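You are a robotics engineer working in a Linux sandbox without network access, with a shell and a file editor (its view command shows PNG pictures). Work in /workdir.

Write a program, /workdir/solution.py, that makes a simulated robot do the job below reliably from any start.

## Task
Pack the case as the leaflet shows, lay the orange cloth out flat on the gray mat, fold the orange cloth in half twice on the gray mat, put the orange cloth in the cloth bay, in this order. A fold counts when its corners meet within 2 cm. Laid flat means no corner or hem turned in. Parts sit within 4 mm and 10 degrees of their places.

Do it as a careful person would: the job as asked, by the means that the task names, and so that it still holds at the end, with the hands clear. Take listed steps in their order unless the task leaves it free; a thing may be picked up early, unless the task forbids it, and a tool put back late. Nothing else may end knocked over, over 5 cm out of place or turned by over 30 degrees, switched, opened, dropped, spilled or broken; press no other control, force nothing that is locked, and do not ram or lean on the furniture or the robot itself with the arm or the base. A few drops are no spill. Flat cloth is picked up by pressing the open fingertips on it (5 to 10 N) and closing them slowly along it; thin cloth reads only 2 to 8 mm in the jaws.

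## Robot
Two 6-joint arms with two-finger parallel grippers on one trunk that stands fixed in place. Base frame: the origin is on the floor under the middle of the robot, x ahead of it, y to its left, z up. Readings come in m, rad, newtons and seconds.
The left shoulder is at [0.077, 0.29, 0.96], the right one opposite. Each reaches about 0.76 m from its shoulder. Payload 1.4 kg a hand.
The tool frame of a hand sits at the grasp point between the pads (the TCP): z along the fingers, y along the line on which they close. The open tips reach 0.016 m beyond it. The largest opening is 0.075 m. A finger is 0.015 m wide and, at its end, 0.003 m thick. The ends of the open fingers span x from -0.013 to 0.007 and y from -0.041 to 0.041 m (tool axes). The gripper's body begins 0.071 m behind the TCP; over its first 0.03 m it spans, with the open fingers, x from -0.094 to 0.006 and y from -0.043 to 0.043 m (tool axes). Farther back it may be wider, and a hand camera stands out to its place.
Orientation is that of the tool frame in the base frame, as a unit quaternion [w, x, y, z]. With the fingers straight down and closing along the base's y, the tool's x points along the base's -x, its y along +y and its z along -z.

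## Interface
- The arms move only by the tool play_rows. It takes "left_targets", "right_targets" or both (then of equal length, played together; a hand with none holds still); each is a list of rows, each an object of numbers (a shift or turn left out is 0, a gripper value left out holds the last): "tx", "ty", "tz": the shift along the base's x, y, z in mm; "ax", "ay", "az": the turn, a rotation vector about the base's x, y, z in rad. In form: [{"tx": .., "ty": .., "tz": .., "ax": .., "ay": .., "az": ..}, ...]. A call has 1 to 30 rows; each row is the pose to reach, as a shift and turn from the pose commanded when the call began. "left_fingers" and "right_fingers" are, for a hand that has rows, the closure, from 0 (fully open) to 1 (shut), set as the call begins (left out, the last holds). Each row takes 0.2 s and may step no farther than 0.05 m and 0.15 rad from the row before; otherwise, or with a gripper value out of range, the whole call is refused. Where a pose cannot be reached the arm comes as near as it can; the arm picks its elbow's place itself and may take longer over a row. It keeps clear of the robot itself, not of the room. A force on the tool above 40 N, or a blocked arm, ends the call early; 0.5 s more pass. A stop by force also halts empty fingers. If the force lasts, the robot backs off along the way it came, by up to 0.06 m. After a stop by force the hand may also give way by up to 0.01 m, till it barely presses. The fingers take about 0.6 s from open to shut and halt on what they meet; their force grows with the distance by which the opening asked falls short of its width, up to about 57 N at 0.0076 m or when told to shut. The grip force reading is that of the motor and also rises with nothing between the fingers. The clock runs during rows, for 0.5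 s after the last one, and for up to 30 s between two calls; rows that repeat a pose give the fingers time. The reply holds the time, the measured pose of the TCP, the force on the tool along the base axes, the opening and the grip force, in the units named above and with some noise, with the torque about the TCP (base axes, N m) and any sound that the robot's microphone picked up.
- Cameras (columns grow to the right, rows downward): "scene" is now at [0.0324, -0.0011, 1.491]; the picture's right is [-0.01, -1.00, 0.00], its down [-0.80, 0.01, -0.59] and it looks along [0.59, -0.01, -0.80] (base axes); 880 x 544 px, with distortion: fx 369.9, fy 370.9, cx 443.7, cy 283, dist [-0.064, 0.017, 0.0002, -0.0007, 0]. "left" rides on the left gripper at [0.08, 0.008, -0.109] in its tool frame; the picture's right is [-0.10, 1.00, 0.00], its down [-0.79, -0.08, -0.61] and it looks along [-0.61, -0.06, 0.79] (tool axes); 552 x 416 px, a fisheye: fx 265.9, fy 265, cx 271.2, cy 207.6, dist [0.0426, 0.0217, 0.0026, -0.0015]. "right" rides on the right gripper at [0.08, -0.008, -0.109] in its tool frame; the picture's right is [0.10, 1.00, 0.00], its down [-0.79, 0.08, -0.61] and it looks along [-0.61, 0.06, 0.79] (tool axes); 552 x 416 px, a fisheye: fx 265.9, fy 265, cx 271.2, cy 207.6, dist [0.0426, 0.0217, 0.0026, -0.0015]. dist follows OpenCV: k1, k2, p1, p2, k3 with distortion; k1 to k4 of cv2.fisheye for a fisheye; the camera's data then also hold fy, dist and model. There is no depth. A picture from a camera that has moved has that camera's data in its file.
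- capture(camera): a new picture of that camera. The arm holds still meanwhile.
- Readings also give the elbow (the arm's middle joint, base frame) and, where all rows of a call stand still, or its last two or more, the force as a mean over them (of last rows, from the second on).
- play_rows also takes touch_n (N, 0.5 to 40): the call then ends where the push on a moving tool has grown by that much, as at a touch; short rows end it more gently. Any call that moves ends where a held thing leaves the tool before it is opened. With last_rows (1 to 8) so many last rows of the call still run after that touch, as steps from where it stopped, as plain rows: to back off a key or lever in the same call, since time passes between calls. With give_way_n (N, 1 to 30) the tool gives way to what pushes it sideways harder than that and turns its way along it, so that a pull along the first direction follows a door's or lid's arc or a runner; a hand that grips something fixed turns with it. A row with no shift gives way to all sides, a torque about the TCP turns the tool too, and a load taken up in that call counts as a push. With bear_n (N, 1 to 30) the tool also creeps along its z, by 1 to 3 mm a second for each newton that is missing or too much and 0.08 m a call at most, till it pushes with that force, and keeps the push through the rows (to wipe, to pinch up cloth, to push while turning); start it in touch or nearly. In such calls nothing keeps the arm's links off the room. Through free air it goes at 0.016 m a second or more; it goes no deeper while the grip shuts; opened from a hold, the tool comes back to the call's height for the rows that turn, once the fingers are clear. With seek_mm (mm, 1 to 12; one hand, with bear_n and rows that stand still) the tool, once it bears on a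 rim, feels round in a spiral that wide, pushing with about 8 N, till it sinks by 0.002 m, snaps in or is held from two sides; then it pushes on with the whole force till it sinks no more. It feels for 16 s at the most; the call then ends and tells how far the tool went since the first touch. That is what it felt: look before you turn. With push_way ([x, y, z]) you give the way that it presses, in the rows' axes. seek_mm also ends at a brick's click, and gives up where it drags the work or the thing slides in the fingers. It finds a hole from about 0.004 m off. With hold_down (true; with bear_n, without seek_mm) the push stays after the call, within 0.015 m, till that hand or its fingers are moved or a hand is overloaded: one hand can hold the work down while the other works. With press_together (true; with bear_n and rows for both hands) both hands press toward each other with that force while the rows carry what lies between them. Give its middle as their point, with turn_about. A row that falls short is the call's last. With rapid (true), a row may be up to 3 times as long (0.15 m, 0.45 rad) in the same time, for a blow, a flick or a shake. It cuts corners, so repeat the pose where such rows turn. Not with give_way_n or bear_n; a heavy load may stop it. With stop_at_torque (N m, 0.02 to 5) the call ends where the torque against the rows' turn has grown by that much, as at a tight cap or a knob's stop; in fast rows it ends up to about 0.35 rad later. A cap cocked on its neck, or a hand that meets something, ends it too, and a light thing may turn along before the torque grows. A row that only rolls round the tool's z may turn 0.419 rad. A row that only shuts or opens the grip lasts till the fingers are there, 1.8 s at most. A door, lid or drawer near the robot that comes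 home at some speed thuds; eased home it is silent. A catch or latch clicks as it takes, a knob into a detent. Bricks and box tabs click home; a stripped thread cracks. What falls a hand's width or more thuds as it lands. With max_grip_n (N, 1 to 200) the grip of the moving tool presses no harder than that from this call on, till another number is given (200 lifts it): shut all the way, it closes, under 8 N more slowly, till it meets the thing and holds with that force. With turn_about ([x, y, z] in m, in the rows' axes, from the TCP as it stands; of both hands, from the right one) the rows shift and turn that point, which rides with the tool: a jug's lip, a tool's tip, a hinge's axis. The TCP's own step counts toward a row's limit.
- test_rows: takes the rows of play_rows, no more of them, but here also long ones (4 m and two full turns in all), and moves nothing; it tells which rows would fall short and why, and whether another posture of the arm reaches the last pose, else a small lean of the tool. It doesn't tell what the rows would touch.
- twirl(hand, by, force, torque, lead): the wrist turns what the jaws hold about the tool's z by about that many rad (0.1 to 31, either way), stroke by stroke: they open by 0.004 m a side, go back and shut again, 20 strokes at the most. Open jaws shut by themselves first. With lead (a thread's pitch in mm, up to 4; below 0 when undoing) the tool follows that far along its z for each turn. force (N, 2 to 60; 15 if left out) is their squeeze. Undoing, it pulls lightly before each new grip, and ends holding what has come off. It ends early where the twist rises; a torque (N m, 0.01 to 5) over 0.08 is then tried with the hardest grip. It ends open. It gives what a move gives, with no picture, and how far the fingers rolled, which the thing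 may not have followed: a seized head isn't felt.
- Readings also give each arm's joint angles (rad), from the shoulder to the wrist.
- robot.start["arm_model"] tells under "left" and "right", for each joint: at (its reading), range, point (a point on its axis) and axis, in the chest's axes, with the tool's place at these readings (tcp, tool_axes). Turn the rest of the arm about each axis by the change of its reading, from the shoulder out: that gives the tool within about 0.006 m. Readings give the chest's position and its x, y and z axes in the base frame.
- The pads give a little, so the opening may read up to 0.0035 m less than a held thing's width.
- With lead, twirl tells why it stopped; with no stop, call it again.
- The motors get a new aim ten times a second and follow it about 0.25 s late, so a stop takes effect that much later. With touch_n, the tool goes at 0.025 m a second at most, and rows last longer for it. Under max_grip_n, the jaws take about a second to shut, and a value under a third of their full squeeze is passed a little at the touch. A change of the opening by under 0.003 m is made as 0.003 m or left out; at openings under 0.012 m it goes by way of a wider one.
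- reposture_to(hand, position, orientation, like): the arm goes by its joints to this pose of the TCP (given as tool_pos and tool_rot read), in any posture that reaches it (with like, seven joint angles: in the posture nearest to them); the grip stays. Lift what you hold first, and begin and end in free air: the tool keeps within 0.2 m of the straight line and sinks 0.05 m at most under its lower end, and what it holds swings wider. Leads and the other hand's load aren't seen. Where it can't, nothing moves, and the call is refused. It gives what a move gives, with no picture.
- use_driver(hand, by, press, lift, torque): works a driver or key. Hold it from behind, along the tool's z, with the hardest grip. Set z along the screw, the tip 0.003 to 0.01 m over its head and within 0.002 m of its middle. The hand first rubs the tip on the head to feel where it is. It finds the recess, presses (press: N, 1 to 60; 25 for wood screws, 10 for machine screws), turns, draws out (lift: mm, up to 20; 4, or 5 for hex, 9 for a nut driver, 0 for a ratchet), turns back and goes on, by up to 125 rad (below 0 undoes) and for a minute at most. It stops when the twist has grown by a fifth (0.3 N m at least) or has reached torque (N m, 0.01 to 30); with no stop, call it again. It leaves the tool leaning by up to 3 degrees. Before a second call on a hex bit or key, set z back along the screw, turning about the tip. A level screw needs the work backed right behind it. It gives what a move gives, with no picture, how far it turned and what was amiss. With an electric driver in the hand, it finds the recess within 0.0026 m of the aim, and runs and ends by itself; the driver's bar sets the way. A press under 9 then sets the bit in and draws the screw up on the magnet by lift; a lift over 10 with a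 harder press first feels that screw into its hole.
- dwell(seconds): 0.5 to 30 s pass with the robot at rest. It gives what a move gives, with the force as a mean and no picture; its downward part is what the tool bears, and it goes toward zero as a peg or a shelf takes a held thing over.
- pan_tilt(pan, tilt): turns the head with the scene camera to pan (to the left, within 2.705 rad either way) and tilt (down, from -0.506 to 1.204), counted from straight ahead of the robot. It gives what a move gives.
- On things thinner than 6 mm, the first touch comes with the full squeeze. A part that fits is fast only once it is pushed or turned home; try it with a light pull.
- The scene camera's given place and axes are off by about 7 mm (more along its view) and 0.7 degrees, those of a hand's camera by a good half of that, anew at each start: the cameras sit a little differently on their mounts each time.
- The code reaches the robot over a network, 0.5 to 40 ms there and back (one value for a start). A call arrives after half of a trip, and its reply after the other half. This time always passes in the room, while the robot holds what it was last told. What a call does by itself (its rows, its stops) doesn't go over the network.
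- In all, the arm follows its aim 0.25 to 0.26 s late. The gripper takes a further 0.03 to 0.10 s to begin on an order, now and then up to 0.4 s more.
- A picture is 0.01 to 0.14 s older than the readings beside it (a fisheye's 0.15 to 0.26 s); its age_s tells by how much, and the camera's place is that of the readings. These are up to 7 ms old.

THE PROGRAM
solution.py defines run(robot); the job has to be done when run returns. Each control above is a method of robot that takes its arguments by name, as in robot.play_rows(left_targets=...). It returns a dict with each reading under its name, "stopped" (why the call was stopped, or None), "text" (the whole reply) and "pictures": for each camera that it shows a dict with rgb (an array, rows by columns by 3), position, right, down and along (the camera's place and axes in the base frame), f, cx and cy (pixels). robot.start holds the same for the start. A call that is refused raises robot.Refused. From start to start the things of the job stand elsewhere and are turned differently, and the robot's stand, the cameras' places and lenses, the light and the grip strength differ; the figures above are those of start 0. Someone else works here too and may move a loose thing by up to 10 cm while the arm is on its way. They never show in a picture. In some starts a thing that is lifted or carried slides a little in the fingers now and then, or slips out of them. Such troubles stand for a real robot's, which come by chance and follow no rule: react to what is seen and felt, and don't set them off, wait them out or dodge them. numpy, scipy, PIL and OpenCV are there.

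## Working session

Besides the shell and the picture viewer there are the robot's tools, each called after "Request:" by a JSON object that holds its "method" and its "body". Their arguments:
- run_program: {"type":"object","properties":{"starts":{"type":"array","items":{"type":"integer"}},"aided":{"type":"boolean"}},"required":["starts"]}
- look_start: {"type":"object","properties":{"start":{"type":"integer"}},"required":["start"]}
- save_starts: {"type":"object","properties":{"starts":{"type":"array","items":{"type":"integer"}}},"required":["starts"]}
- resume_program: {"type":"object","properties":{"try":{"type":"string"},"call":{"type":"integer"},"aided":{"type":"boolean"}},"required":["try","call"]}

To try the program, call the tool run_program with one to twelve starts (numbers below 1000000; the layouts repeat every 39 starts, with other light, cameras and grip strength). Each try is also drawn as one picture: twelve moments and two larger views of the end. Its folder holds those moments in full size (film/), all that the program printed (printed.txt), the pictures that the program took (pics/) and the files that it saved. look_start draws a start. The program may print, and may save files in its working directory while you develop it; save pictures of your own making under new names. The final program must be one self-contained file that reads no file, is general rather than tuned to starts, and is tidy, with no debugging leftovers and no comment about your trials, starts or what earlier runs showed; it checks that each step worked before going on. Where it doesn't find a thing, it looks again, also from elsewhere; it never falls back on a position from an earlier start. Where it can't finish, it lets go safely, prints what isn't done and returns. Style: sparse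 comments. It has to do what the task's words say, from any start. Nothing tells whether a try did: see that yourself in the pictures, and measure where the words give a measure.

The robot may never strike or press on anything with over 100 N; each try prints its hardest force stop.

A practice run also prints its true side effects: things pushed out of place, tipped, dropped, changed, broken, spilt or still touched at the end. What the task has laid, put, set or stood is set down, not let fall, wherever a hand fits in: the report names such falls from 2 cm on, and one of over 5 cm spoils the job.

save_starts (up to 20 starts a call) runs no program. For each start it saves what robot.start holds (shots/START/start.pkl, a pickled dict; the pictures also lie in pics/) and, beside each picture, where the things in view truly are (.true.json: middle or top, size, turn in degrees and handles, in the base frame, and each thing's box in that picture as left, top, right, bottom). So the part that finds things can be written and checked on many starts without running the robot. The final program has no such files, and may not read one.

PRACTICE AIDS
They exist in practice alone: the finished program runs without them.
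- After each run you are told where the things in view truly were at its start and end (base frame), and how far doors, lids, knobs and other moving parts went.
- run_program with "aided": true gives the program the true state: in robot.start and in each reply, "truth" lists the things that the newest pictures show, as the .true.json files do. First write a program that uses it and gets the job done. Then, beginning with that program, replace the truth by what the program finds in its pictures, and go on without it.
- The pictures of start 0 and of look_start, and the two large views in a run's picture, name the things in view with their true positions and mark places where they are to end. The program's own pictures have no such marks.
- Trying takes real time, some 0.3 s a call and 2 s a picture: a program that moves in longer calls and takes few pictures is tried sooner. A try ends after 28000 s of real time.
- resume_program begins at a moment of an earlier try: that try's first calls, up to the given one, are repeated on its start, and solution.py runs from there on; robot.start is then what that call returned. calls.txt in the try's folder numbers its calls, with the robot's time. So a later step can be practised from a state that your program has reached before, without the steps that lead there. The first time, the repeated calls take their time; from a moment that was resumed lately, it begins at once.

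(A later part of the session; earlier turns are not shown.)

```bash
cd /workdir; cat src/c_arm.py src/h_pinch.py
```

```text
OPEN, TIP = 0.075, 0.016
# A finger's outline: (tool x, distance outward from its inner face, tool z).
FINGER_BACK = np.array([[0.0053, 0.0028, 0.0154], [0.0054, 0.0076, -0.0116], [0.0059, 0.0231, -0.0504]])
FINGER_FACE = np.array([[0.0043, 0.0004, 0.0165], [-0.0078, -0.0002, 0.0135], [-0.0466, 0.0019, -0.0303]])
FINGER_ROOT = np.array([[0.006, 0.025, -0.066], [0.006, 0.0, -0.066], [-0.075, 0.0, -0.066], [-0.075, 0.025, -0.066]])
CAMERA_AT = {"left": vec(0.080, 0.008, -0.1096), "right": vec(0.080, -0.008, -0.1096)}


def on_finger(points, side, width):
    return points * (1, side, 1) + (0, side * width / 2, 0)


def finger_edges(width):
    edges = []
    for side in (-1, 1):
        back, face = on_finger(FINGER_BACK, side, width), on_finger(FINGER_FACE, side, width)
        edges += [line_edge(back[k], back[k + 1], (0, side, 0), ANY, count) for k, count in enumerate((10, 22))]
        edges += [line_edge(face[k], face[k + 1], (0, -side, 0), ANY, count) for k, count in enumerate((4, 20))]
        edges.append(np.tile(np.r_[(back[0] + face[0]) / 2, 0, 1, 0, UP, ANY, 0], (3, 1)))
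    return np.vstack(edges)


def twist_rates(point, origin, axes=np.eye(3)):
    """How a pose at the point moves with shifts along, and turns about, the axes through the origin."""
    return np.block([[axes, np.cross(axes.T, point - origin).T], [np.zeros((3, 3)), axes]])


class Arm:
    """One arm: its readings, its commanded pose and a learnt map from readings to the tool's true pose."""

    # Spreads of the joints' zeros, sag and play; the base, the links and the tool; a passing local error.
    DOUBT = np.r_[[0.05] * 6, [0.03] * 6, [0.002] * 6, [0.015] * 6,
                  ([0.002] * 3 + [0.004] * 3) * 4, [0.002] * 3, [0.008] * 3, [0.0005] * 3, [0.002] * 3]

    def __init__(self, name, start):
        self.name = name
        self.side = 1 if name == "left" else -1
        self.chain = Chain(start["arm_model"][name], pose(start["chest position"], np.array(start["chest axes"]).T))
        self.base = self.chain.points[0]
        self.q, self.heading = self.chain.home, np.zeros(6)
        self.lag = vec(0.005, 0.010, 0.009, 0.007, 0.005, 0.008)
        self.forget()
        self.take(start)
        self.command, self.aimed, self.way = self.chain.tool.copy(), self.q, np.zeros(6)
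        self.told_mount = inverse(self.command) @ View(start["pictures"][name]).told
        self.mount = pose(CAMERA_AT[name], self.told_mount[:3, :3])

    def forget(self):
        self.errors, self.cov = np.zeros(len(self.DOUBT)), np.diag(self.DOUBT ** 2)

    def recall(self, view):
        """Takes up the readings at which a picture was made."""
        self.set_reading(self.chain.forward(view.q)[0], view.q)
        self.heading, self.width = view.heading, view.opening

    def take(self, reply):
        """Takes in the readings of a reply."""
        w, x, y, z = reply[self.name + "_tool_rot"]
        self.width = reply[self.name + "_gripper_width"]
        self.squeeze = reply[self.name + "_gripper_force"]
        self.force = np.array(reply.get(self.name + "_mean force", reply[self.name + "_contact_force"]), float)
        joints = np.array(reply[self.name + "_joint angles"])[self.chain.used]
        self.set_reading(pose(reply[self.name + "_tool_pos"], Rotation.from_quat([x, y, z, w]).as_matrix()), joints)

    def set_reading(self, T, near):
        q = self.chain.solve(T, near)[0]
        keep = np.exp(-norm(q - self.q) / 0.6)
        self.errors[-6:] *= keep
        self.cov[-6:] *= keep
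        self.cov[:, -6:] *= keep
        self.cov[-6:, -6:] += np.diag(self.DOUBT[-6:] ** 2) * (1 - keep ** 2)
        self.heading = np.clip(self.heading + (q - self.q) / 0.01, -1, 1)
        self.q, self.read = q, T

    def rest_at(self, command):
        """Goes on from where the arm stands, after a move that did not end where it was aimed."""
        self.command, self.aimed = command, self.q
        self.way = np.clip((self.chain.solve(command, self.q)[0] - self.q) / self.lag, -1, 1)

    def _model(self, q, heading):
        """The true tool pose at these readings, its Jacobian and its rates by the learnt errors."""
        T, J, points = self.chain.forward(q)
        masses = np.array([points[2], points[3], apply(T, (-0.035, 0, -0.09))])
        share = np.array([[0, 0, 0], [0.8, 0.8, 1], [0, 0.8, 1], [0, 0, 1], [0, 0, 1], [0, 0, 1]])
        lever = np.sum(share[..., None] * (masses - points[:, None]), 1)
        load = np.sum(J[3:].T * np.cross(lever, -UP), 1) / 0.3 - (0, 2, 1.6, 0, 0, 0)
        e = self.errors
        T, J, points = self.chain.forward(q + e[:6] + e[6:12] * load + e[12:18] * heading)
        at = T[:3, 3]
        rates = [J, J * load, J * heading, twist_rates(at, self.base)]
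        for i in range(1, 5):
            axis, link = J[3:, i], unit(np.cross(J[3:, i], np.cross(points[i + 1] - points[i], J[3:, i])))
            rates.append(twist_rates(at, points[i], np.c_[axis, link, np.cross(axis, link)]))
        rates = np.hstack(rates + [twist_rates(at, at, T[:3, :3]), np.eye(6)])
        return nudged(T, rates[:, 18:] @ e[18:]), J, rates

    def true_at(self, q):
        return self._model(q, self.heading)[0]

    @property
    def T(self):
        return self.true_at(self.q)

    @property
    def at(self):
        return self.T[:3, 3]

    def doubt(self):
        rates = self._model(self.q, self.heading)[2]
        return rates @ self.cov @ rates.T

    def learn(self, T, information):
        """Takes in a measured true pose of the tool."""
        noise = np.linalg.inv(information + np.eye(6)) + spread(0.0002, 0.0008)
        before = self.errors.copy()
        for _ in range(3):
            guess, _, rates = self._model(self.q, self.heading)
            gain = self.cov @ rates.T @ np.linalg.inv(rates @ self.cov @ rates.T + noise)
            self.errors = before + gain @ (gap(guess, T) + rates @ (self.errors - before))
        self.cov = self.cov - gain @ rates @ self.cov
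        self.cov = (self.cov + self.cov.T) / 2

    def joints_for(self, T, near=None):
        """The readings at which the tool truly has this pose, and their margin to the joints' ends."""
        if near is None:
            near = self.guess(T)
        aim, margin = self.chain.forward(near)[0], -1.0
        for _ in range(4):
            miss = gap(self.true_at(near), T)
            aim = nudged(aim, miss)
            near, margin = self.chain.solve(aim, near)
            if norm(miss) < 0.004 or margin <= -1:
                break
        return near, margin

    def guess(self, T):
        """Joint angles from which the solver finds the elbow-up posture."""
        q, bend, _ = self.chain.postures(T)
        return q[0] - self.errors[:6] + vec(0, -0.5, 1, -0.5, 0, 0) * max(0.5 - bend[0], 0)

    def ease(self, T):
        """How far the joints stay from their ends and the elbow from straight at this pose; negative: out of reach."""
        q, margin = self.joints_for(T)
        shoulder, elbow, wrist = self.chain.forward(q)[2][1:4]
        return min(margin - 0.06, np.arccos(unit(elbow - shoulder) @ unit(wrist - elbow)) - 0.4)

    def hide_fingers(self, view):
        T, width = view.T @ inverse(self.mount), view.opening
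        for side in (-1, 1):
            view.cover(apply(T, on_finger(np.vstack([FINGER_BACK[:2], FINGER_FACE]), side, width)), 2)
            view.cover(apply(T, on_finger(np.vstack([FINGER_BACK[1:], FINGER_FACE[2:], FINGER_ROOT]), side, width)))
        rail = np.array([(0.008, y, -0.064) for y in np.linspace(-0.065, 0.065, 5)]
                        + [(0.008, y, -0.16) for y in (-0.06, 0.0, 0.06)])
        view.cover(apply(T, rail))

    def fit_mount(self, views):
        """Finds where the camera sits from the fingers' outline in its pictures."""
        T, cov = pose(self.mount[:3, 3]), spread(0.004, 0.005)
        for view in views:
            view.T = self.mount

        def edges_of(moved, view):
            return placed(finger_edges(view.opening), moved @ inverse(T))

        fit = Fit(views, edges_of, search_pose(views, edges_of, T, cov), cov, (4, 3, 2, 2), T)
        if fit.share > 0.4:
            self.mount = T @ inverse(fit.T) @ self.mount
        return fit.share > 0.4


class Unfinished(Exception):
    """A step that could not be done."""


class Rig:
    """The robot, moved and seen in the frame of the workplace."""

    ROW_KEYS = ("tx", "ty", "tz", "ax", "ay", "az")

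    def __init__(self, robot):
        self.robot = robot
        self.arms = {name: Arm(name, robot.start) for name in HANDS}
        self.left, self.right = self.arms["left"], self.arms["right"]
        self.site, self.reply, self.scene_fix = None, robot.start, np.eye(4)

    def _take(self, reply):
        self.reply = reply
        for arm in self.arms.values():
            arm.take(reply)
        return reply

    def _rows(self, arm, poses):
        return [dict(zip(self.ROW_KEYS, map(float, gap(arm.command, T) * (1e3, 1e3, 1e3, 1, 1, 1)))) for T in poses]

    @staticmethod
    def _commands(arm, path, pace):
        """Poses to command for a path of joint angles, each joint led by what its friction holds it back."""
        poses, last, way = [], arm.command, arm.way
        for before, q in zip([arm.aimed] + path, path):
            way = np.clip(way + (q - before) / 0.0015, -1, 1)
            T = arm.chain.forward(q + arm.lag * way)[0]
            step = gap(last, T)
            last = nudged(last, step / max(1.0, norm(step[:3]) / 0.049 / pace, norm(step[3:]) / 0.148 / pace))
            poses.append(last)
        return poses, way

    def play(self, paths, opening=None, free=True, **options):
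        """Plays paths of joint angles, {arm: [q, ...]}; returns why it stopped, or None."""
        count = max(len(path) for path in paths.values())
        for first in range(0, count, 30):
            call, plans = dict(options), {}
            for arm, path in paths.items():
                path = (list(path) + [path[-1]] * count)[first:min(first + 30, count)]
                plans[arm] = (arm.command, path[-1], *self._commands(arm, path, 3 if options.get("rapid") else 1))
                call[arm.name + "_targets"] = self._rows(arm, plans[arm][2])
                width = opening.get(arm) if isinstance(opening, dict) else opening
                if width is not None:
                    call[arm.name + "_fingers"] = float(np.clip(1 - width / OPEN, 0, 1))
            reply = self._take(self.robot.play_rows(**call))
            stopped = reply["stopped"] or ("as far as the arm can" in reply["text"] and "the arm fell short") or None
            for arm, (began, goal, poses, way) in plans.items():
                if stopped:
                    arm.rest_at(arm.read if "measured" in stopped else self._command_at_stop(arm, [began] + poses))
                else:
                    arm.command, arm.aimed, arm.way = poses[-1], goal, way
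                    if free:
                        self._trim(arm, goal)
            if stopped:
                return stopped
        return None

    @staticmethod
    def _command_at_stop(arm, poses):
        line = np.array([T[:3, 3] for T in poses])
        nearest = poses[int(np.argmin(np.linalg.norm(line - arm.read[:3, 3], axis=1)))]
        way = unit(line[-1] - line[0])
        return shifted(nearest, way * (way @ (arm.read[:3, 3] - nearest[:3, 3])))

    @staticmethod
    def _trim(arm, goal):
        """Puts a part of the last miss down to a commanded pose that is not where it was thought to be."""
        miss = gap(arm.chain.forward(goal)[0], arm.read)
        arm.command = nudged(arm.command, miss * (0.8 if norm(miss[:3]) > 0.006 else 0.25))

    @staticmethod
    def counts(marks, step):
        """Rows needed between the poses, each a step (or 3.5 times that in rad) long."""
        ways = [gap(a, b) for a, b in zip(marks, marks[1:])]
        return [int(np.ceil(max(norm(way[:3]) / step, norm(way[3:]) / min(3.5 * step + 0.02, 0.12), 1e-6)))
                for way in ways]

    def line(self, arm, poses, step=0.03, start=None, counts=None):
        """Joint angles along straight lines through the poses."""
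        path, q = [], arm.aimed if start is None else start
        marks = [arm.true_at(q)] + list(poses)
        for now, T, count in zip(marks, poses, self.counts(marks, step) if counts is None else counts):
            for k in range(count):
                q, margin = arm.joints_for(nudged(now, gap(now, T) * (k + 1) / count), q)
                if margin < -0.03:
                    raise Unfinished("a pose is out of the %s arm's reach" % arm.name)
                path.append(q)
        return path

    def lines(self, routes, step=0.03, rest=0):
        """Paths that take the arms through their poses, {arm: [T, ...]}, in step with each other."""
        counts = np.max([self.counts([arm.true_at(arm.aimed)] + poses, step) for arm, poses in routes.items()], 0)
        paths = {arm: self.line(arm, poses, counts=counts) for arm, poses in routes.items()}
        return {arm: path + path[-1:] * rest for arm, path in paths.items()}

    def swing(self, arm, T, step=0.04, start=None):
        """Joint angles along an easy arc to the pose."""
        q = arm.aimed if start is None else start
        goal, margin = arm.joints_for(T)
        if margin < -0.03:
            raise Unfinished("a pose is out of the %s arm's reach" % arm.name)
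        marks = [arm.chain.forward(q + (goal - q) * s)[0] for s in np.linspace(0, 1, 7)]
        ways = np.array([gap(a, b) for a, b in zip(marks, marks[1:])])
        cost = np.maximum(np.linalg.norm(ways[:, :3], axis=1) / step, np.linalg.norm(ways[:, 3:], axis=1) / (3 * step))
        count = int(np.ceil(6 * cost.max() + 1e-6))
        return [q + (goal - q) * s for s in np.r_[np.arange(1, count), count - 0.3, count] / count]

    def move(self, arm, poses, step=0.03, opening=None, rest=0, **options):
        path = self.line(arm, poses, step)
        return self.play({arm: path + path[-1:] * rest}, opening, **options)

    def go(self, goals, opening=None, step=0.04):
        return self.play({arm: (path := self.swing(arm, T, step)) + path[-1:] for arm, T in goals.items()}, opening)

    def hold(self, arms, opening=None, rows=1, **options):
        """Stands still, so that the fingers can act."""
        call = dict(options)
        for arm in arms:
            call[arm.name + "_targets"] = [{"tx": 0.0}] * rows
            if opening is not None:
                call[arm.name + "_fingers"] = float(np.clip(1 - opening / OPEN, 0, 1))
        return self._take(self.robot.play_rows(**call))

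    def line_up(self, arm, T, tolerance, tries=4):
        """Comes down onto a pose by the same short way each time, aiming off by what it missed the time before."""
        aim, aside = T, 0.002 * unit(np.cross(UP, T[:3, 3] - arm.base))
        for _ in range(tries):
            top = shifted(aim, aside + 0.007 * UP)
            stopped = self.move(arm, [top, top, shifted(aim, 0.004 * UP), aim], 0.02, rest=1, free=False)
< truncated lines 306-329 >
...ss a load bends it."""
        return self.register(arm, self.snapshot(arm), covers, pressing)

    def register(self, arm, view, covers=(), pressing=False):
        view.T = arm.T @ arm.mount
        arm.hide_fingers(view)
        open_view = view.blind
        for body in covers:
            view.cover(body)
        cov = 2 * arm.doubt() + (spread(0.003, 0.012) if pressing else spread(0.0007, 0.003))
        vague = np.sqrt(np.trace(cov[3:, 3:])) > 0.014
        fit = self.site.locate(view, arm.at, cov, search=vague)
        if not fit.good and not vague:
            fit = self.site.locate(view, arm.at, 9 * cov, search=True)
        if fit.good and not pressing:
            arm.learn(view.T @ inverse(arm.mount), fit.information / 2)
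            view.T = arm.T @ arm.mount
        view.tool, view.blind, view.located = view.T @ inverse(arm.mount), open_view, fit.good
        return view

    def scene(self):
        view = View(self.robot.capture(camera="scene")["pictures"]["scene"])
        view.T = view.told @ self.scene_fix
        if self.site is None:
            self.site = Site(view)
        else:
            pivot = apply(self.site.poses["case"], TABLE_Z * UP)
            if self.site.locate(view, pivot, spread(0.003, 0.004)).share < 0.5:
                self.site.locate(view, pivot, spread(0.008, 0.012), search=True)
        self.scene_fix = inverse(view.told) @ view.T
        return view

    def face(self, point):
        """Turns the head to a point."""
        way = point - View(self.robot.start["pictures"]["scene"]).eye
        tilt = np.arctan2(-way[2], np.hypot(way[0], way[1]))
        self._take(self.robot.pan_tilt(pan=float(np.arctan2(way[1], way[0])), tilt=float(min(tilt, 1.2))))

    def park(self, arms, opening=None):
        """Swings the arms out to the sides, out of the scene camera's way."""
        self.go({arm: pose(arm.base * (1, 1, 0) + (0.05, 0.27 * arm.side, 0.96), facing_down(1.4 * arm.side))
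                 for arm in arms}, opening)

    def hover(self, arm, point, yaw=0.0, lean=0.0):
        """The most upright pose in reach at a point; yaw and lean count from the arm's own direction."""
        bearing = np.arctan2(*(point - arm.base)[1::-1])
        for extra in np.arange(0.0, 1.0, 0.1):
            T = pose(point, rot_z(bearing) @ rot([0, -lean - extra, 0]) @ facing_down(yaw))
            if arm.ease(T) > 0.06:
                break
        return T

    def calibrate(self):
        """Finds the fixtures, then learns each arm's errors from pictures of them. Returns all the views."""
        self.go({arm: shifted(arm.T, (0, 0, max(0.0, 0.97 - arm.at[2]))) for arm in self.arms.values()}, OPEN)
        self.park(self.arms.values())
        for point in ((0.36, -0.14), (0.4, 0.0), (0.33, -0.25), (0.3, -0.1)):
            self.face(vec(*point, TABLE_Z))
            self.site = None
            overview = self.scene()
            if self.site.found:
                break
        else:
            raise Unfinished("the case and the mat were not found")
        case, mat = self.site.poses["case"], self.site.poses["mat"]
        tours = {
            self.right: [(case, (-0.03, -0.03, 0.93), 0.0, 0.075), (case, (-0.05, 0.02, 0.88), 0.9, 0.05),
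                         (case, (0.06, -0.21, 0.95), 0.5, 0.075), (case, (-0.02, -0.25, 0.95), -0.9, 0.04),
                         (case, (-0.04, -0.26, 0.96), 1.2, 0.075)],
            self.left: [(mat, (-0.03, -0.17, 0.95), -0.5, 0.075), (mat, (-0.02, -0.1, 0.9), 0.3, 0.04),
                        (mat, (0.02, 0.0, 0.96), 0.0, 0.06), (mat, (-0.04, 0.1, 0.92), -1.0, 0.075)]}
        views = {}
        for arm, tour in tours.items():
            views[arm] = []
            for frame, point, yaw, opening in tour:
                self.go({arm: self.hover(arm, apply(frame, point), yaw)}, opening)
                views[arm].append(self.snapshot(arm))
            self.park([arm], OPEN)
        for arm in tours:
            if not arm.fit_mount(views[arm]):
                raise Unfinished("the %s hand's fingers were not made out" % arm.name)
        for final in (False, True):
            for arm in tours:
                arm.forget()
                for view in views[arm]:
                    arm.recall(view)
                    self.register(arm, view)
                arm.take(self.reply)
            located = [overview] + [view for arm in tours for view in views[arm] if view.located]
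            for _ in range(0 if final else 3):
                self.site.adjust(located)
        self.scene_fix = inverse(overview.told) @ overview.T
        if any(sum(view.located for view in views[arm]) < 2 for arm in tours):
            raise Unfinished("the hands' cameras did not find the case and the mat")
        return [overview] + views[self.right]


NIB, JAWS = vec(0.0, 0.0, 0.014), 0.03
STIFFNESS = vec(75, 75, 75, 15, 15, 15)
# The hand as balls (tool x, y, z, radius), and the arm's as shares of its links (link, share, radius).
HAND_BALLS = np.array([(x, y, -0.085, 0.026) for x in (-0.076, -0.044, -0.012) for y in (-0.032, 0.0, 0.032)]
                      + [(-0.044, 0, -0.135, 0.04), (-0.03, 0, -0.045, 0.038), (-0.008, 0, -0.008, 0.022),
                         (0.045, 0, -0.118, 0.01), (0.086, 0, -0.116, 0.016)])
ARM_BALLS = ((0, 0.3, 0.055), (0, 0.65, 0.055), (1, 0.0, 0.055), (1, 0.35, 0.045), (1, 0.7, 0.045), (2, 0.0, 0.05),
             (2, 1.0, 0.053))
RADII = np.r_[HAND_BALLS[:, 3], [ball[2] for ball in ARM_BALLS]].astype(np.float32)
LEANS, ROLLS = (-0.3, -0.15, 0.0, 0.15, 0.3, 0.45, 0.6, 0.72), (-0.5, -0.25, 0.0, 0.25, 0.5)


def heading_of(way):
    return float(np.arctan2(way[1], way[0]))


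def towards(angle):
    return vec(np.cos(angle), np.sin(angle), 0.0)


def nib_poses(point, angles):
    """For rows of yaw, lean and roll: the tool's poses that have the lowest edge of the shut fingertips at the point."""
    R = Rotation.from_euler("ZYX", np.reshape(angles, (-1, 3)) * (1, -1, -1)).as_matrix() @ DOWN
    T = np.tile(np.eye(4), (len(R), 1, 1))
    T[:, :3, :3] = R
    T[:, :3, 3] = point - R @ NIB - (R[:, 2] @ (FINGER_FACE[:2] - NIB).T).min(1)[:, None] * UP
    return T


def lowering(yaw, way):
    """The sign of the roll that lowers the finger on this side."""
    return np.sign(towards(yaw + np.pi / 2) @ way)


def balls_of(arm, T):
    """The middles of the balls that stand for the arm, for each of the tool's poses."""
    joints = arm.chain.postures(T)[2]
    links = [joints[:, k] * (1 - share) + joints[:, k + 1] * share for k, share, _ in ARM_BALLS]
    hand = HAND_BALLS[:, :3] @ T[:, :3, :3].transpose(0, 2, 1) + T[:, None, :3, 3]
    return np.concatenate([hand, np.stack(links, 1)], 1).astype(np.float32)


def arms_apart(first, second):
    """The least gap between two arms, for each pose of the one with each of the other."""
    a, b = first.reshape(-1, 3) - first[0, 0], second.reshape(-1, 3) - first[0, 0]
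    distance = np.sqrt(np.maximum(dot(a, a)[:, None] + dot(b, b) - 2 * a @ b.T, 0))
    return (distance.reshape(len(first), len(RADII), len(second), -1) - RADII[:, None, None] - RADII).min((1, 3))


class Stances:
    """The ways in which a hand can have its tips at a point and slide on: rows of yaw, lean and roll, each with a cost."""

    def __init__(self, arm, point, angles, cost, slide=None):
        self.arm, self.point, self.slides = arm, point, [np.zeros(3)] + ([] if slide is None else [slide])
        margin = np.min([self._margins(nib_poses(point + slide, angles)) for slide in self.slides], 0)
        cost = cost + 0.4 * (np.maximum(0.3 - margin, 0) / 0.25) ** 2
        keep = np.flatnonzero(margin > 0.07)
        keep = keep[np.argsort(cost[keep])][:120]
        self.angles, self.T, self.cost = angles[keep], nib_poses(point, angles)[keep], cost[keep]

    def _margins(self, T):
        q, bend, _ = self.arm.chain.postures(T)
        q, limits = q - self.arm.errors[:6], self.arm.chain.limits
        return np.minimum(np.minimum(q - limits[:, 0], limits[:, 1] - q).min(1), bend - 0.34)

    def sound(self, k, room, opening, rise):
        near, poses = room.around(self.point, 0.3), [shifted(self.T[k], slide) for slide in self.slides]
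        return (all(room.clearance(T, opening, near)[0] > 0.009 and room.over_case(T, opening) and self.arm.ease(T) > 0
                    for T in poses) and (not rise or self.arm.ease(shifted(poses[-1], rise * UP)) > -0.03))


def best_stances(choices, room, opening, rise=0.0):
    """The cheapest stance of each hand that keeps it clear of the room and the other arm, and the cost of them."""
    if not all(len(choice.cost) for choice in choices):
        return None, np.inf
    total = choices[0].cost[:, None] + (choices[1].cost if len(choices) > 1 else 0.0)
    if len(choices) > 1:
        apart = arms_apart(*(balls_of(choice.arm, choice.T) for choice in choices))
        total = np.where(apart > 0.02, total + (np.maximum(0.045 - apart, 0) / 0.02) ** 2, np.inf)
    while np.isfinite(total.min()):
        picks = np.unravel_index(np.argmin(total), total.shape)
        unsound = [n for n, choice in enumerate(choices) if not choice.sound(picks[n], room, opening, rise)]
        if not unsound:
            return [choice.angles[k] for choice, k in zip(choices, picks)], float(total.min())
        for n in unsound:
            np.moveaxis(total, n, 0)[picks[n]] = np.inf
    return None, np.inf


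class Handling:
    """How one or two hands pinch the cloth at the first of their points and carry it through the others.

    closings are the headings along which the fingers should close, turns how far the cloth has turned at each point;
    held gives the stances of hands that hold it already, slides how far they go on from the last point, and dips, for
    each point, toward which side and how far they should roll."""

    def __init__(self, room, routes, closings=None, turns=None, held=None, slides=None, opening=JAWS, slack=0.45,
                 rolls=ROLLS, dips=None):
        self.arms, self.opening, self.slides, self.cost = list(routes), opening, slides or {}, np.inf
        self.routes = {arm: np.array(route) for arm, route in routes.items()}
        self.count, self.helpers = len(self.routes[self.arms[0]]), []
        self.rolls, self.dips = np.array(rolls), np.zeros((self.count, 3)) if dips is None else dips
        self.turns = turns or {arm: np.zeros(self.count) for arm in self.arms}
        starts = [([held[arm] for arm in self.arms], 0.0)] if held else self._starts(room, closings, slack)
        for first, cost in starts:
            angles, cost = self._follow(room, first, cost)
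            if cost < self.cost:
                self.cost, self.angles = cost, {arm: np.array(angles)[:, n] for n, arm in enumerate(self.arms)}

    @property
    def feasible(self):
        return bool(np.isfinite(self.cost))

    def _starts(self, room, closings, slack):
        grid = np.array(list(itertools.product(np.linspace(-slack, slack, 7), LEANS, (0.0,))))
        cost = (grid[:, 0] / slack) ** 2 + (grid[:, 1] / 0.9) ** 2
        slides = self.slides if self.count == 1 else {}
        choices = [[Stances(arm, self.routes[arm][0], grid + (wrap(closings[arm] + turn), 0, 0), cost, slides.get(arm))
                    for turn in (-np.pi / 2, np.pi / 2)] for arm in self.arms]
        return sorted((best_stances(both, room, self.opening, 0.03) for both in itertools.product(*choices)),
                      key=lambda start: start[1])

    def _follow(self, room, first, total):
        angles = [first]
        for k in range(1, self.count):
            if total >= self.cost:
                return None, np.inf
            choices, last = [], k == self.count - 1
            for n, arm in enumerate(self.arms):
                yaw, before = first[n][0] + self.turns[arm][k], angles[-1][n]
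                wanted = vec(yaw, 0, towards(yaw + np.pi / 2) @ self.dips[k])
                steps = np.r_[-0.8, -0.4, -0.2, 0, 0.2, 0.4, 0.8, wanted[0] - before[0] + vec(-0.3, -0.15, 0, 0.15, 0.3)]
                options = np.array(list(itertools.product(before[0] + steps[np.abs(steps) < 1.1], LEANS, wanted[2] + self.rolls)))
                change = options - before - (self.turns[arm][k] - self.turns[arm][k - 1], 0, 0)
                cost = ((options - wanted) / ((0.25, 0.8, 0.1) if last else (0.8, 1.0, 0.7))) ** 2 + (change / 0.9) ** 2
                choices.append(Stances(arm, self.routes[arm][k], options, cost.sum(1), self.slides.get(arm) if last else None))
            picks, cost = best_stances(choices, room, self.opening if last else 0.0, 0.03 * last)
            angles.append(picks)
            total += cost * (1 if last else 1 / self.count)
        return angles, total

    def assist(self, room, arm, point):
        """Adds the other hand, to bear on a point while this one takes hold, if there is room for it."""
        grid = np.array(list(itertools.product(np.linspace(-0.9, 0.9, 7), LEANS, arm.side * vec(0.45, 0.6))))
        cost = np.sum((grid - arm.side * vec(0.6, 0, 0.6)) ** 2, 1)
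        choices = [Stances(own, self.routes[own][0], self.angles[own][:1], np.zeros(1)) for own in self.arms]
        picks = best_stances([*choices, Stances(arm, point, grid, cost)], room, self.opening, 0.03)[0]
        if picks:
            self.arms, self.helpers = [*self.arms, arm], [arm]
            self.routes[arm], self.angles[arm] = point[None], picks[-1][None]

    def only(self, arm):
        own = copy.copy(self)
        own.arms = [arm]
        return own

    def shift(self, shifts):
        for arm, shift in shifts.items():
            self.routes[arm] = self.routes[arm] + shift

    def pose(self, arm, k, shift=0.0):
        return nib_poses(self.routes[arm][k] + shift, self.angles[arm][k])[0]

    def poses(self, keys, shift=0.0):
        return {arm: [self.pose(arm, k, shift) for k in keys] for arm in self.arms}

    def above(self, room, k, height, back=0.0):
        """Poses over one of the points, drawn back toward the shoulders, turned as little as may be from those there."""
        grid = np.array(list(itertools.product((-0.3, 0, 0.3), LEANS, ROLLS)))
        choices = []
        for arm in self.arms:
            options = grid + (self.angles[arm][k][0], 0, 0)
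            way = (self.routes[arm][k] - arm.base) * (1, 1, 0)
            point = self.routes[arm][k] + height * UP - unit(way) * np.clip(norm(way) - 0.27, 0, back)
            choices.append(Stances(arm, point, options, np.sum((options - self.angles[arm][k]) ** 2, 1) / 0.2))
        picks = best_stances(choices, room, self.opening)[0] or [self.angles[arm][k] for arm in self.arms]
        return {choice.arm: nib_poses(choice.point, row)[0] for choice, row in zip(choices, picks)}


def pressing(arm, T, force):
    """Joint angles to command so that the tool at this pose pushes with that force."""
    q = arm.joints_for(T, arm.aimed)[0]
    return q + force @ arm.chain.forward(q)[1][:3] / STIFFNESS
```

```bash
cd /workdir; ls runs/052_start12 runs/052_start12/film 2>/dev/null | head -40; cat > /tmp/c12.py <<'E'
import pickle,sys,numpy as np
st,rec=pickle.load(open(sys.argv[1]+'/rec.pkl','rb'))
last=None
for i,(n,k,r) in enumerate(rec):
    if not isinstance(r,dict): continue
    tr=r.get('truth') or []
    c=[t for t in tr if t.get('name','')=='tape care case']
    s=''
    if c:
        cc=np.round(c[0]['centre'],3); 
        if last is None or np.abs(cc-last).max()>0.001: s='CASE %s %s'%(cc,c[0].get('yaw_deg',c[0].get('turn')))
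        last=cc
    if s or i>len(rec)-18:
        if 'right_tool_pos' in r:
            print(i,n,round(r.get('time',0),1),np.round(r['right_tool_pos'],3),np.round(r['right_contact_force'],0),np.round(r['left_tool_pos'],3),(r.get('stopped') or '')[:30],s)
        else: print(i,n,s)
E
python3 /tmp/c12.py runs/052_start12
```

```text
runs/052_start12:
calls.txt
cp_f1.pkl
cp_f2.pkl
cp_flat.pkl
film
film.png
log.txt
pics
printed.txt
rec.pkl
solution.py
views.pkl

runs/052_start12/film:
00_0s.png
01_18s.png
02_50s.png
03_92s.png
04_117s.png
05_142s.png
06_174s.png
07_206s.png
08_230s.png
09_256s.png
10_287s.png
11_319s.png
0 play_rows 1.2 [ 0.233 -0.493  0.97 ] [-1.  2. -2.] [0.322 0.091 0.97 ]  CASE [ 0.395 -0.232  0.774] None
153 play_rows 286.7 [0.354 0.091 0.761] [ 2. -9. 22.] [0.287 0.191 0.759]  
154 play_rows 287.4 [0.354 0.09  0.76 ] [ -2. -14.  23.] [0.287 0.191 0.759]  
155 play_rows 289.3 [0.354 0.09  0.76 ] [  0. -12.  24.] [0.28  0.203 0.91 ]  
156 play_rows 293.6 [0.354 0.09  0.76 ] [ -0. -13.  23.] [0.376 0.383 1.021]  
157 play_rows 294.6 [0.356 0.089 0.762] [ 2. -4. 12.] [0.376 0.383 1.021]  
158 capture 
159 capture 
160 play_rows 301.7 [ 0.477 -0.257  0.766] [-3.  6.  8.] [0.376 0.384 1.021]  CASE [ 0.392 -0.342  0.774] None
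161 play_rows 302.6 [ 0.478 -0.272  0.766] [-3.  7.  5.] [0.376 0.384 1.021]  CASE [ 0.39  -0.352  0.774] None
162 play_rows 303.6 [ 0.48  -0.28   0.765] [ 0.  6. 11.] [0.376 0.384 1.021]  CASE [ 0.389 -0.357  0.774] None
163 play_rows 304.3 [ 0.479 -0.295  0.765] [-4.  6.  9.] [0.376 0.384 1.021]  CASE [ 0.384 -0.37   0.774] None
164 play_rows 305.6 [ 0.479 -0.303  0.765] [1. 6. 9.] [0.376 0.384 1.021]  CASE [ 0.38  -0.38   0.774] None
165 play_rows 307.8 [ 0.405 -0.334  0.924] [4. 1. 0.] [0.376 0.385 1.021]  CASE [ 0.371 -0.394  0.774] None
166 play_rows 311.7 [ 0.378 -0.206  1.015] [ 3. -0.  2.] [0.376 0.385 1.022]  
167 play_rows 317.9 [ 0.111 -0.583  0.964] [1. 0. 1.] [0.376 0.385 1.022]  
168 pan_tilt 319.3 [ 0.111 -0.583  0.964] [ 1. -0.  1.] [0.376 0.385 1.022]  
169 capture 
```

View /workdir/runs/052_start12/film.png

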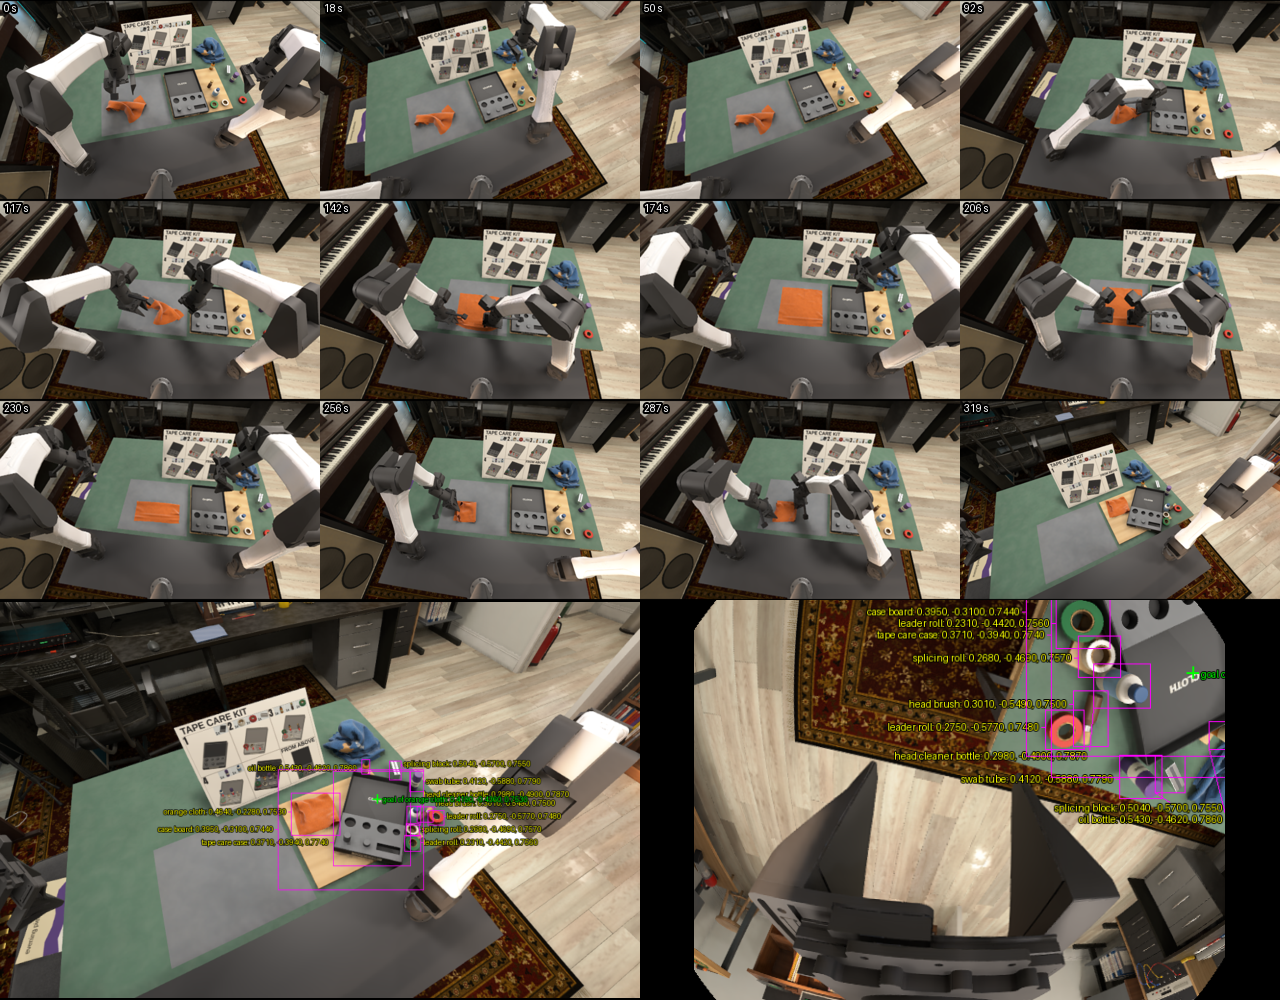

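```bash
cd /workdir; cat src/f_plan.py; cat src/b_edges.py | sed -n 130,268p
```

```text
PAD = vec(-0.002, 0.0, 0.009)
# A finger along tool z, from its root to its tip: z, how far it spans toward -x, its thickness.
FINGER_SIZE = np.array([[-0.078, -0.050, -0.012, TIP], [-0.094, -0.065, -0.030, -0.008], [0.028, 0.023, 0.0076, 0.003]])
CLEAR_Z = 0.86


def outside(*gaps):
    gaps = np.array(gaps)
    return np.linalg.norm(np.maximum(gaps, 0), axis=0) + np.minimum(gaps.max(0), 0)


def hand_gap(points, width):
    """Distances of points in the tool's frame from the fingers, the gripper's body, the wrist and the camera."""
    x, y, z = points.T
    span, thickness = (np.interp(z, FINGER_SIZE[0], size) for size in FINGER_SIZE[1:])
    out = np.abs(y) - width / 2
    return np.min([outside(0.75 * (span - x), x - 0.006, -out, 0.9 * (out - thickness), z - TIP, -0.078 - z),
                   outside(-0.094 - x, x - 0.006, np.abs(y) - 0.05, z + 0.068, -0.135 - z),
                   outside(np.hypot(x + 0.044, y) - 0.04, z + 0.1, -0.26 - z),
                   np.sqrt((x - np.clip(x, 0, 0.086)) ** 2 + y ** 2 + (z + 0.116) ** 2) - 0.018], 0)


def hand_outline(width):
    """Points of the hand that could touch a floor, in the tool's frame."""
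    z = np.linspace(-0.078, TIP, 12)
    span, thickness = (np.interp(z, FINGER_SIZE[0], size) for size in FINGER_SIZE[1:])
    fingers = [np.c_[x, side * (width / 2 + out), z] for x in (span, 0 * z + 0.006) for side in (-1, 1)
               for out in (0 * z, thickness)]
    camera = [(0.086 + 0.017 * np.sin(a), y, 0.017 * np.cos(a) - 0.116) for a in (0, 0.8, 1.6) for y in (-0.02, 0.02)]
    return np.vstack(fingers + [camera, list(itertools.product((-0.094,), (-0.04, 0.04), (-0.07, -0.135)))])


class Room:
    """What the hand has to keep clear of."""

    def __init__(self, site, bodies=()):
        self.site = site
        y, z = np.mgrid[-0.39:0.5:0.015, 0:0.27:0.015].reshape(2, -1)
        keep = (y > -0.13) | ((y < -0.16) & (z < 0.13))
        leaflet_and_shirt = np.c_[np.where(y > -0.13, 0.19 + 0.36 * z, 0.2 + 0.5 * z), y, TABLE_Z + z][keep]
        pegs = [ring_edge(top, PEG_RADIUS, ANY, 12)[:, :3] for top in (TALL_PEG, SHORT_PEG)]
        stand = np.vstack([np.mgrid[0.04:0.166:0.0125, -0.44:0.441:0.011, 0.863:0.864].reshape(3, -1).T,
                           np.mgrid[0.165:0.166, -0.44:0.441:0.011, 0.815:0.86:0.012].reshape(3, -1).T])
        self.points = np.vstack([apply(site.poses["case"], np.vstack([leaflet_and_shirt, *pegs])), stand, *bodies])

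    def clearance(self, T, width, near=None):
        """How far the hand at this pose stays from things, and how far above its least height over the floor."""
        points = self.points if near is None else near
        outline = hand_outline(width)
        low = apply(T, outline) - (0.0025 + 0.04 * np.maximum(-outline[:, 2:], 0)) * UP
        low = low[low[:, 2] < RIM_Z + 0.01]
        around = low + 0.003 * np.array([[[1, 1, 0]], [[1, -1, 0]], [[-1, 1, 0]], [[-1, -1, 0]]])
        return (np.min(hand_gap(apply(inverse(T), points), width), initial=0.05),
                np.min(low[:, 2] - self.site.floor(around), initial=0.01))

    def over_case(self, T, width):
        """Whether the hand at this pose stays above the case and its board."""
        points = apply(T, hand_outline(width)) + 0.005 * np.array([[[1, 1, 0]], [[1, -1, 0]], [[-1, 1, 0]], [[-1, -1, 0]]])
        floor = self.site.floor(points)
        return not np.any((floor > BAY_Z * self.site.within("case", points, CASE_HALF)) & (floor > TABLE_Z)
                          & (points[..., 2] < floor + 0.004))

    def around(self, point, reach=0.2):
        return self.points[np.linalg.norm(self.points - point, axis=1) < reach]


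def lifted(T, width, load=None, z=CLEAR_Z):
    """The pose straight above at which the hand and its load (points in the tool's frame) stay over this height."""
    points = hand_outline(width) if load is None else np.vstack([hand_outline(width), load])
    return shifted(T, max(0.0, z - apply(T, points)[:, 2].min()) * UP)


class Grasp:
    """A way to hold a part: the tool's pose in the part's frame."""

    def __init__(self, point, axes, width, cost=0.0):
        self.T, self.width, self.cost = pose(point, axes) @ pose(-PAD), width, cost
        self.opening = min(width + 0.02, OPEN)
        self.letting_go = min(width + 0.012, OPEN)


def plain_grasps(shape):
    ways = [(0.0, 2 * shape.radius, 0.0)]
    if isinstance(shape, Block):
        ways.append((np.pi / 2, 2 * shape.half[0], 3.0))
    return [Grasp(height * UP, facing_down(yaw, lean), width, cost + 0.3 * k + 0.5 * (lean < 0))
            for yaw, width, cost in ways for k, height in enumerate(shape.holds)
            for lean in (0, 0.15, 0.3, 0.42, 0.55, -0.15, -0.3, -0.42, -0.55)]


def turning_grasps(shape, T):
    """Grasps of a part that is off its foot, to carry it level or, by a quarter turn, to right it."""
    up = T[2, :3]
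    if isinstance(shape, Block):
        points, width, yaws = np.outer((0.015, 0.021), UP), 2 * shape.half[0], (-np.pi / 2, np.pi / 2)
    else:
        bearing = np.arctan2(up[1], up[0])
        points, width, yaws = np.outer(shape.holds, UP), 2 * shape.radius, (bearing, bearing + np.pi)
    return [Grasp(point + back * up, facing_down(yaw, lean), width, 100 * back)
            for point in points for back in (0.0, 0.003, 0.005) for yaw in yaws
            for lean in np.arange(-np.pi, np.pi, np.pi / 24)]


class Planner:
    """Chooses the grasp and the tool's poses for carrying a part from one pose to one of several others."""

    def __init__(self, arm, room):
        self.arm, self.room, self.barred = arm, room, []

    def _ranked(self, poses, width, load, steepest):
        ranked, near = [], {}
        for T, cost in poses:
            tilt = np.arccos(np.clip(-T[2, 2], -1, 1))
            if tilt > steepest or any(norm(gap(T, other)) < 0.01 for other in self.barred):
                continue
            cell = tuple(T[:2, 3] // 0.05)
            if cell not in near:
                near[cell] = self.room.around(T[:3, 3], 0.25)
            aside, above = self.room.clearance(T, width, near[cell])
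            if aside > 0.002 and above > -0.0005:
                facing = unit(self.arm.base[:2] - T[:2, 3]) @ unit(T[:2, 0])
                ranked.append([cost + 3 * tilt ** 2 + 8 * max(0.0, 1 - aside / 0.018) ** 2 + 0.3 * (1 - facing),
                               T, lifted(T, width, load)])
        return sorted(ranked, key=lambda entry: entry[0])

    def _reached(self, ranked, limit):
        best = (limit, None)
        for cost, T, high in ranked:
            if cost >= best[0]:
                break
            ease = self.arm.ease(T)
            ease = min(ease, self.arm.ease(high)) if ease > 0 else ease
            if ease > 0:
                best = min(best, (cost + 3 * max(0.0, 1 - ease / 0.3) ** 2, T), key=lambda entry: entry[0])
        return best

    def carry(self, shape, grasps, sources, goals, steepest=0.7):
        """The cheapest (cost, grasp, tool pose to pick, tool pose to place), or None. Goals come with a cost each."""
        options = []
        for grasp in grasps:
            load = apply(inverse(grasp.T), shape.hull[::5])
            picks = self._ranked([(T @ grasp.T, 0.0) for T in sources], grasp.opening, load, steepest)
            places = picks and self._ranked([(T @ grasp.T, cost) for T, cost in goals], grasp.letting_go, load, steepest)
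            if places:
                options.append((grasp.cost + picks[0][0] + places[0][0], grasp, picks, places))
        best = (np.inf, None)
        for least, grasp, picks, places in sorted(options, key=lambda option: option[0]):
            if least >= best[0]:
                break
            pick_cost, pick = self._reached(picks, best[0] - least + picks[0][0])
            if pick is not None:
                place_cost, place = self._reached(places, best[0] - grasp.cost - pick_cost)
                if place is not None:
                    best = (grasp.cost + pick_cost + place_cost, grasp, pick, place)
        return best if best[1] else None
                for view, own, normal, found, sure in pairs:
                    points = apply(T, own)
                    rows.append(np.einsum("nk,nkj->nj", normal, pixel_rates(view, points, T[:3, 3])))
                    misses.append(np.sum((found - view.project(points)) * normal, 1))
                    weights.append(sure)
                J, miss, sure = np.vstack(rows), np.concatenate(misses), np.concatenate(weights)
                weight = trust * sure / (1 + (miss / (0.4 * reach)) ** 2) ** 2 / (0.25 * reach) ** 2
                self.information = J.T @ (J * weight[:, None])
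                T = nudged(T, np.linalg.solve(self.information + stiffness,
                                              J.T @ (weight * miss) + stiffness @ gap(T, prior)))
                self.matched, self.expected = float(np.sum(sure * (np.abs(miss) < 0.8))), len(miss)
        self.T, self.share = T, self.matched / max(self.expected, 1)
        self.cov = np.linalg.inv(self.information + stiffness)


def spread(shift, turn):
    """Covariance of a pose from its spreads in place and in turn, each one number or three."""
    return np.diag(np.r_[np.ones(3) * shift, np.ones(3) * turn] ** 2)


def from_above(view, image, z, xs, ys):
    """The image redrawn on a level plane, and which of those points the view sees."""
    X, Y = np.meshgrid(xs, ys, indexing="ij")
    pixels = view.project(np.stack([X, Y, np.full_like(X, z)], -1))
    return sample(image, pixels), view.sees(pixels)


def find_flat(view, edges):
    """The place and turn on the table at which a flat body's edges fit best."""
    step, pad = 0.004, 75
    xs, ys = np.arange(-0.15, 1.05, step), np.arange(-0.95, 0.95, step)
    image, seen = from_above(view, view.tones(1.5), np.median(edges[:, 2]), xs, ys)
    along_y, along_x = (s * seen[..., None] for s in slopes(cv2.GaussianBlur(image, (0, 0), 0.8)))
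    best = (-np.inf, None)
    for yaw in np.arange(-0.6, 0.61, 0.04):
        score, maps = 0.0, {}
        for edge in placed(edges[::3], pose(np.zeros(3), rot_z(yaw))):
            angle = round(np.arctan2(edge[7], edge[6]) / 0.4) * 0.4
            key = (angle, *edge[9:12])
            if key not in maps:
                slope = along_x * np.float32(np.cos(angle)) + along_y * np.float32(np.sin(angle))
                maps[key] = np.tanh(slope @ edge[9:12].astype(np.float32) / 0.05)
            i, j = np.round(edge[:2] / step).astype(int) + pad
            score = score + maps[key][i:i + len(xs) - 2 * pad, j:j + len(ys) - 2 * pad]
        i, j = np.unravel_index(np.argmax(score), score.shape)
        if score[i, j] > best[0]:
            best = (score[i, j], pose((xs[i + pad], ys[j + pad], 0.0), rot_z(yaw)))
    return best[1]


# The fixtures, each about its own middle, at their heights over the floor.
TABLE_Z, BOARD_Z, BAY_Z, FOAM_Z, RIM_Z = 0.740, 0.749, 0.753, 0.7703, 0.7728
MAT_HALF, BOARD_HALF, CASE_HALF = vec(0.18, 0.20), vec(0.16, 0.185), vec(0.1555, 0.1026)
TABLE, TABLE_HALF = vec(0.123, -0.14), vec(0.327, 0.597)
POCKETS = {"cleaner bottle": (-0.0555, 0.0698, 0.0176), "oil bottle": (-0.0555, 0.0179, 0.0126),
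           "swab tube": (-0.0555, -0.0310, 0.0151), "head brush": (-0.0555, -0.0760, 0.0111)}
TALL_PEG, SHORT_PEG, PEG_RADIUS = vec(-0.1183, 0.0671, 0.799), vec(-0.1183, 0.0073, 0.783), 0.010
SLOT, SLOT_HALF = vec(-0.1184, -0.0581), vec(0.0118, 0.0347)
FOAM, FOAM_HALF = vec(-0.0888, 0.0), vec(0.0634, 0.0994)
BAY, BAY_HALF = vec(0.063, 0.0), vec(0.088, 0.098)
FIXTURES = {
    "case": np.vstack(
        [ring_edge(vec(x, y, FOAM_Z), r, BRIGHTER, 28) for x, y, r in POCKETS.values()]
        + [box_edges(SLOT, SLOT_HALF, FOAM_Z, BRIGHTER, 0.0035),
           box_edges(FOAM, FOAM_HALF, FOAM_Z, DARKER, 0.007),
           box_edges((0.0, 0.0), CASE_HALF, RIM_Z, BRIGHTER, 0.009, -1)]),
    "board": np.vstack([box_edges((0.0, 0.0), BOARD_HALF, BOARD_Z, LESS_RED, 0.008, -1),
                        box_edges((0.0, 0.0), BOARD_HALF, TABLE_Z, LESS_RED, 0.008, 1)]),
    "mat": box_edges((0.0, 0.0), MAT_HALF, TABLE_Z, GREENER, 0.01),
}


class Site:
    """Where the case, its board and the mat are. Everything else is measured against them."""

    def __init__(self, view):
        self.poses = {name: find_flat(view, edges) for name, edges in FIXTURES.items()}
        for reaches in ((6, 4, 3), (3, 2), (2,)):
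            shares = self.adjust([view], reaches)
        self.found = min(shares.values()) > 0.2

    def adjust(self, views, reaches=(3, 2), doubt=spread(0.012, 0.015)):
        """Fits the fixtures' places and the views' poses to one another; returns how well each fixture shows."""
        pivot = pose(apply(self.poses["case"], TABLE_Z * UP))
        size, cov, flat = 3 * len(self.poses), spread(0.01, 0.03), np.eye(6)[:, [0, 1, 5]]
        H = np.diag(np.r_[np.tile([1e4, 1e4, 1e3], len(self.poses)), np.tile(1 / np.diag(doubt), len(views))])
        g, shares = np.zeros(len(H)), dict.fromkeys(self.poses, 0.0)
        for (b, name), (v, view) in itertools.product(enumerate(self.poses), enumerate(views)):
            edges = placed(self.own_edges(name, view), inverse(pivot) @ self.poses[name])
            fit = Fit([view], lambda T, _: placed(edges, T), pivot, cov, reaches)
            if fit.matched > 12:
                A = np.zeros((6, len(H)))
                A[:, 3 * b:3 * b + 3], A[:, size + 6 * v:size + 6 * v + 6] = flat, -np.eye(6)
                H += A.T @ fit.information @ A
                g += A.T @ np.linalg.solve(fit.cov, gap(pivot, fit.T))
                shares[name] = max(shares[name], fit.share)
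        steps = np.linalg.solve(H, g)
        for b, name in enumerate(self.poses):
            self.poses[name] = nudged(pivot, flat @ steps[3 * b:3 * b + 3]) @ inverse(pivot) @ self.poses[name]
        for view, step in zip(views, steps[size:].reshape(-1, 6)):
            view.T = nudged(pivot, step) @ inverse(pivot) @ view.T
        return shares

    def own_edges(self, name, view):
        edges = FIXTURES[name]
        if name == "case":
            return edges
        points = apply(self.poses[name], edges[:, :3])
        sight = points + (view.eye - points) * ((RIM_Z - points[:, 2]) / (view.eye[2] - points[:, 2]))[:, None]
        return edges[~self.within("case", points, CASE_HALF + 0.006) & ~self.within("case", sight, CASE_HALF + 0.003)]

    def within(self, name, points, half):
        return (np.abs(apply(inverse(self.poses[name]), points)[..., :2]) < half).all(-1)

    def on_table(self, points, margin=0.0):
        own = apply(inverse(self.poses["mat"]), points)[..., :2]
        return (np.abs(own - TABLE) < TABLE_HALF - margin).all(-1)

    def locate(self, view, pivot, cov, reaches=(4, 3, 2), search=False):
        """Moves the view's camera to where the fixtures' edges say it is; cov is its doubt about the pivot."""
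        T = pose(pivot)
        edges = np.vstack([placed(self.own_edges(name, view), inverse(T) @ P) for name, P in self.poses.items()])

        def edges_of(moved, _):
            return placed(edges, moved)

        fit = Fit([view], edges_of, search_pose([view], edges_of, T, cov) if search else T, cov, reaches, T)
        fit.good = fit.matched > 30 and fit.share > 0.25
        if fit.good:
            view.T = T @ inverse(fit.T) @ view.T
        return fit

    def floor(self, points):
        """Height of what lies under these points."""
        z = np.where(self.within("board", points, BOARD_HALF), BOARD_Z, TABLE_Z)
        z = np.where(self.within("case", points, CASE_HALF), RIM_Z, z)
        own = apply(inverse(self.poses["case"]), points)[..., :2]
        z = np.where((np.abs(own - FOAM) < FOAM_HALF).all(-1), FOAM_Z, z)
        return np.where((np.abs(own - BAY) < BAY_HALF).all(-1), BAY_Z, z)
```

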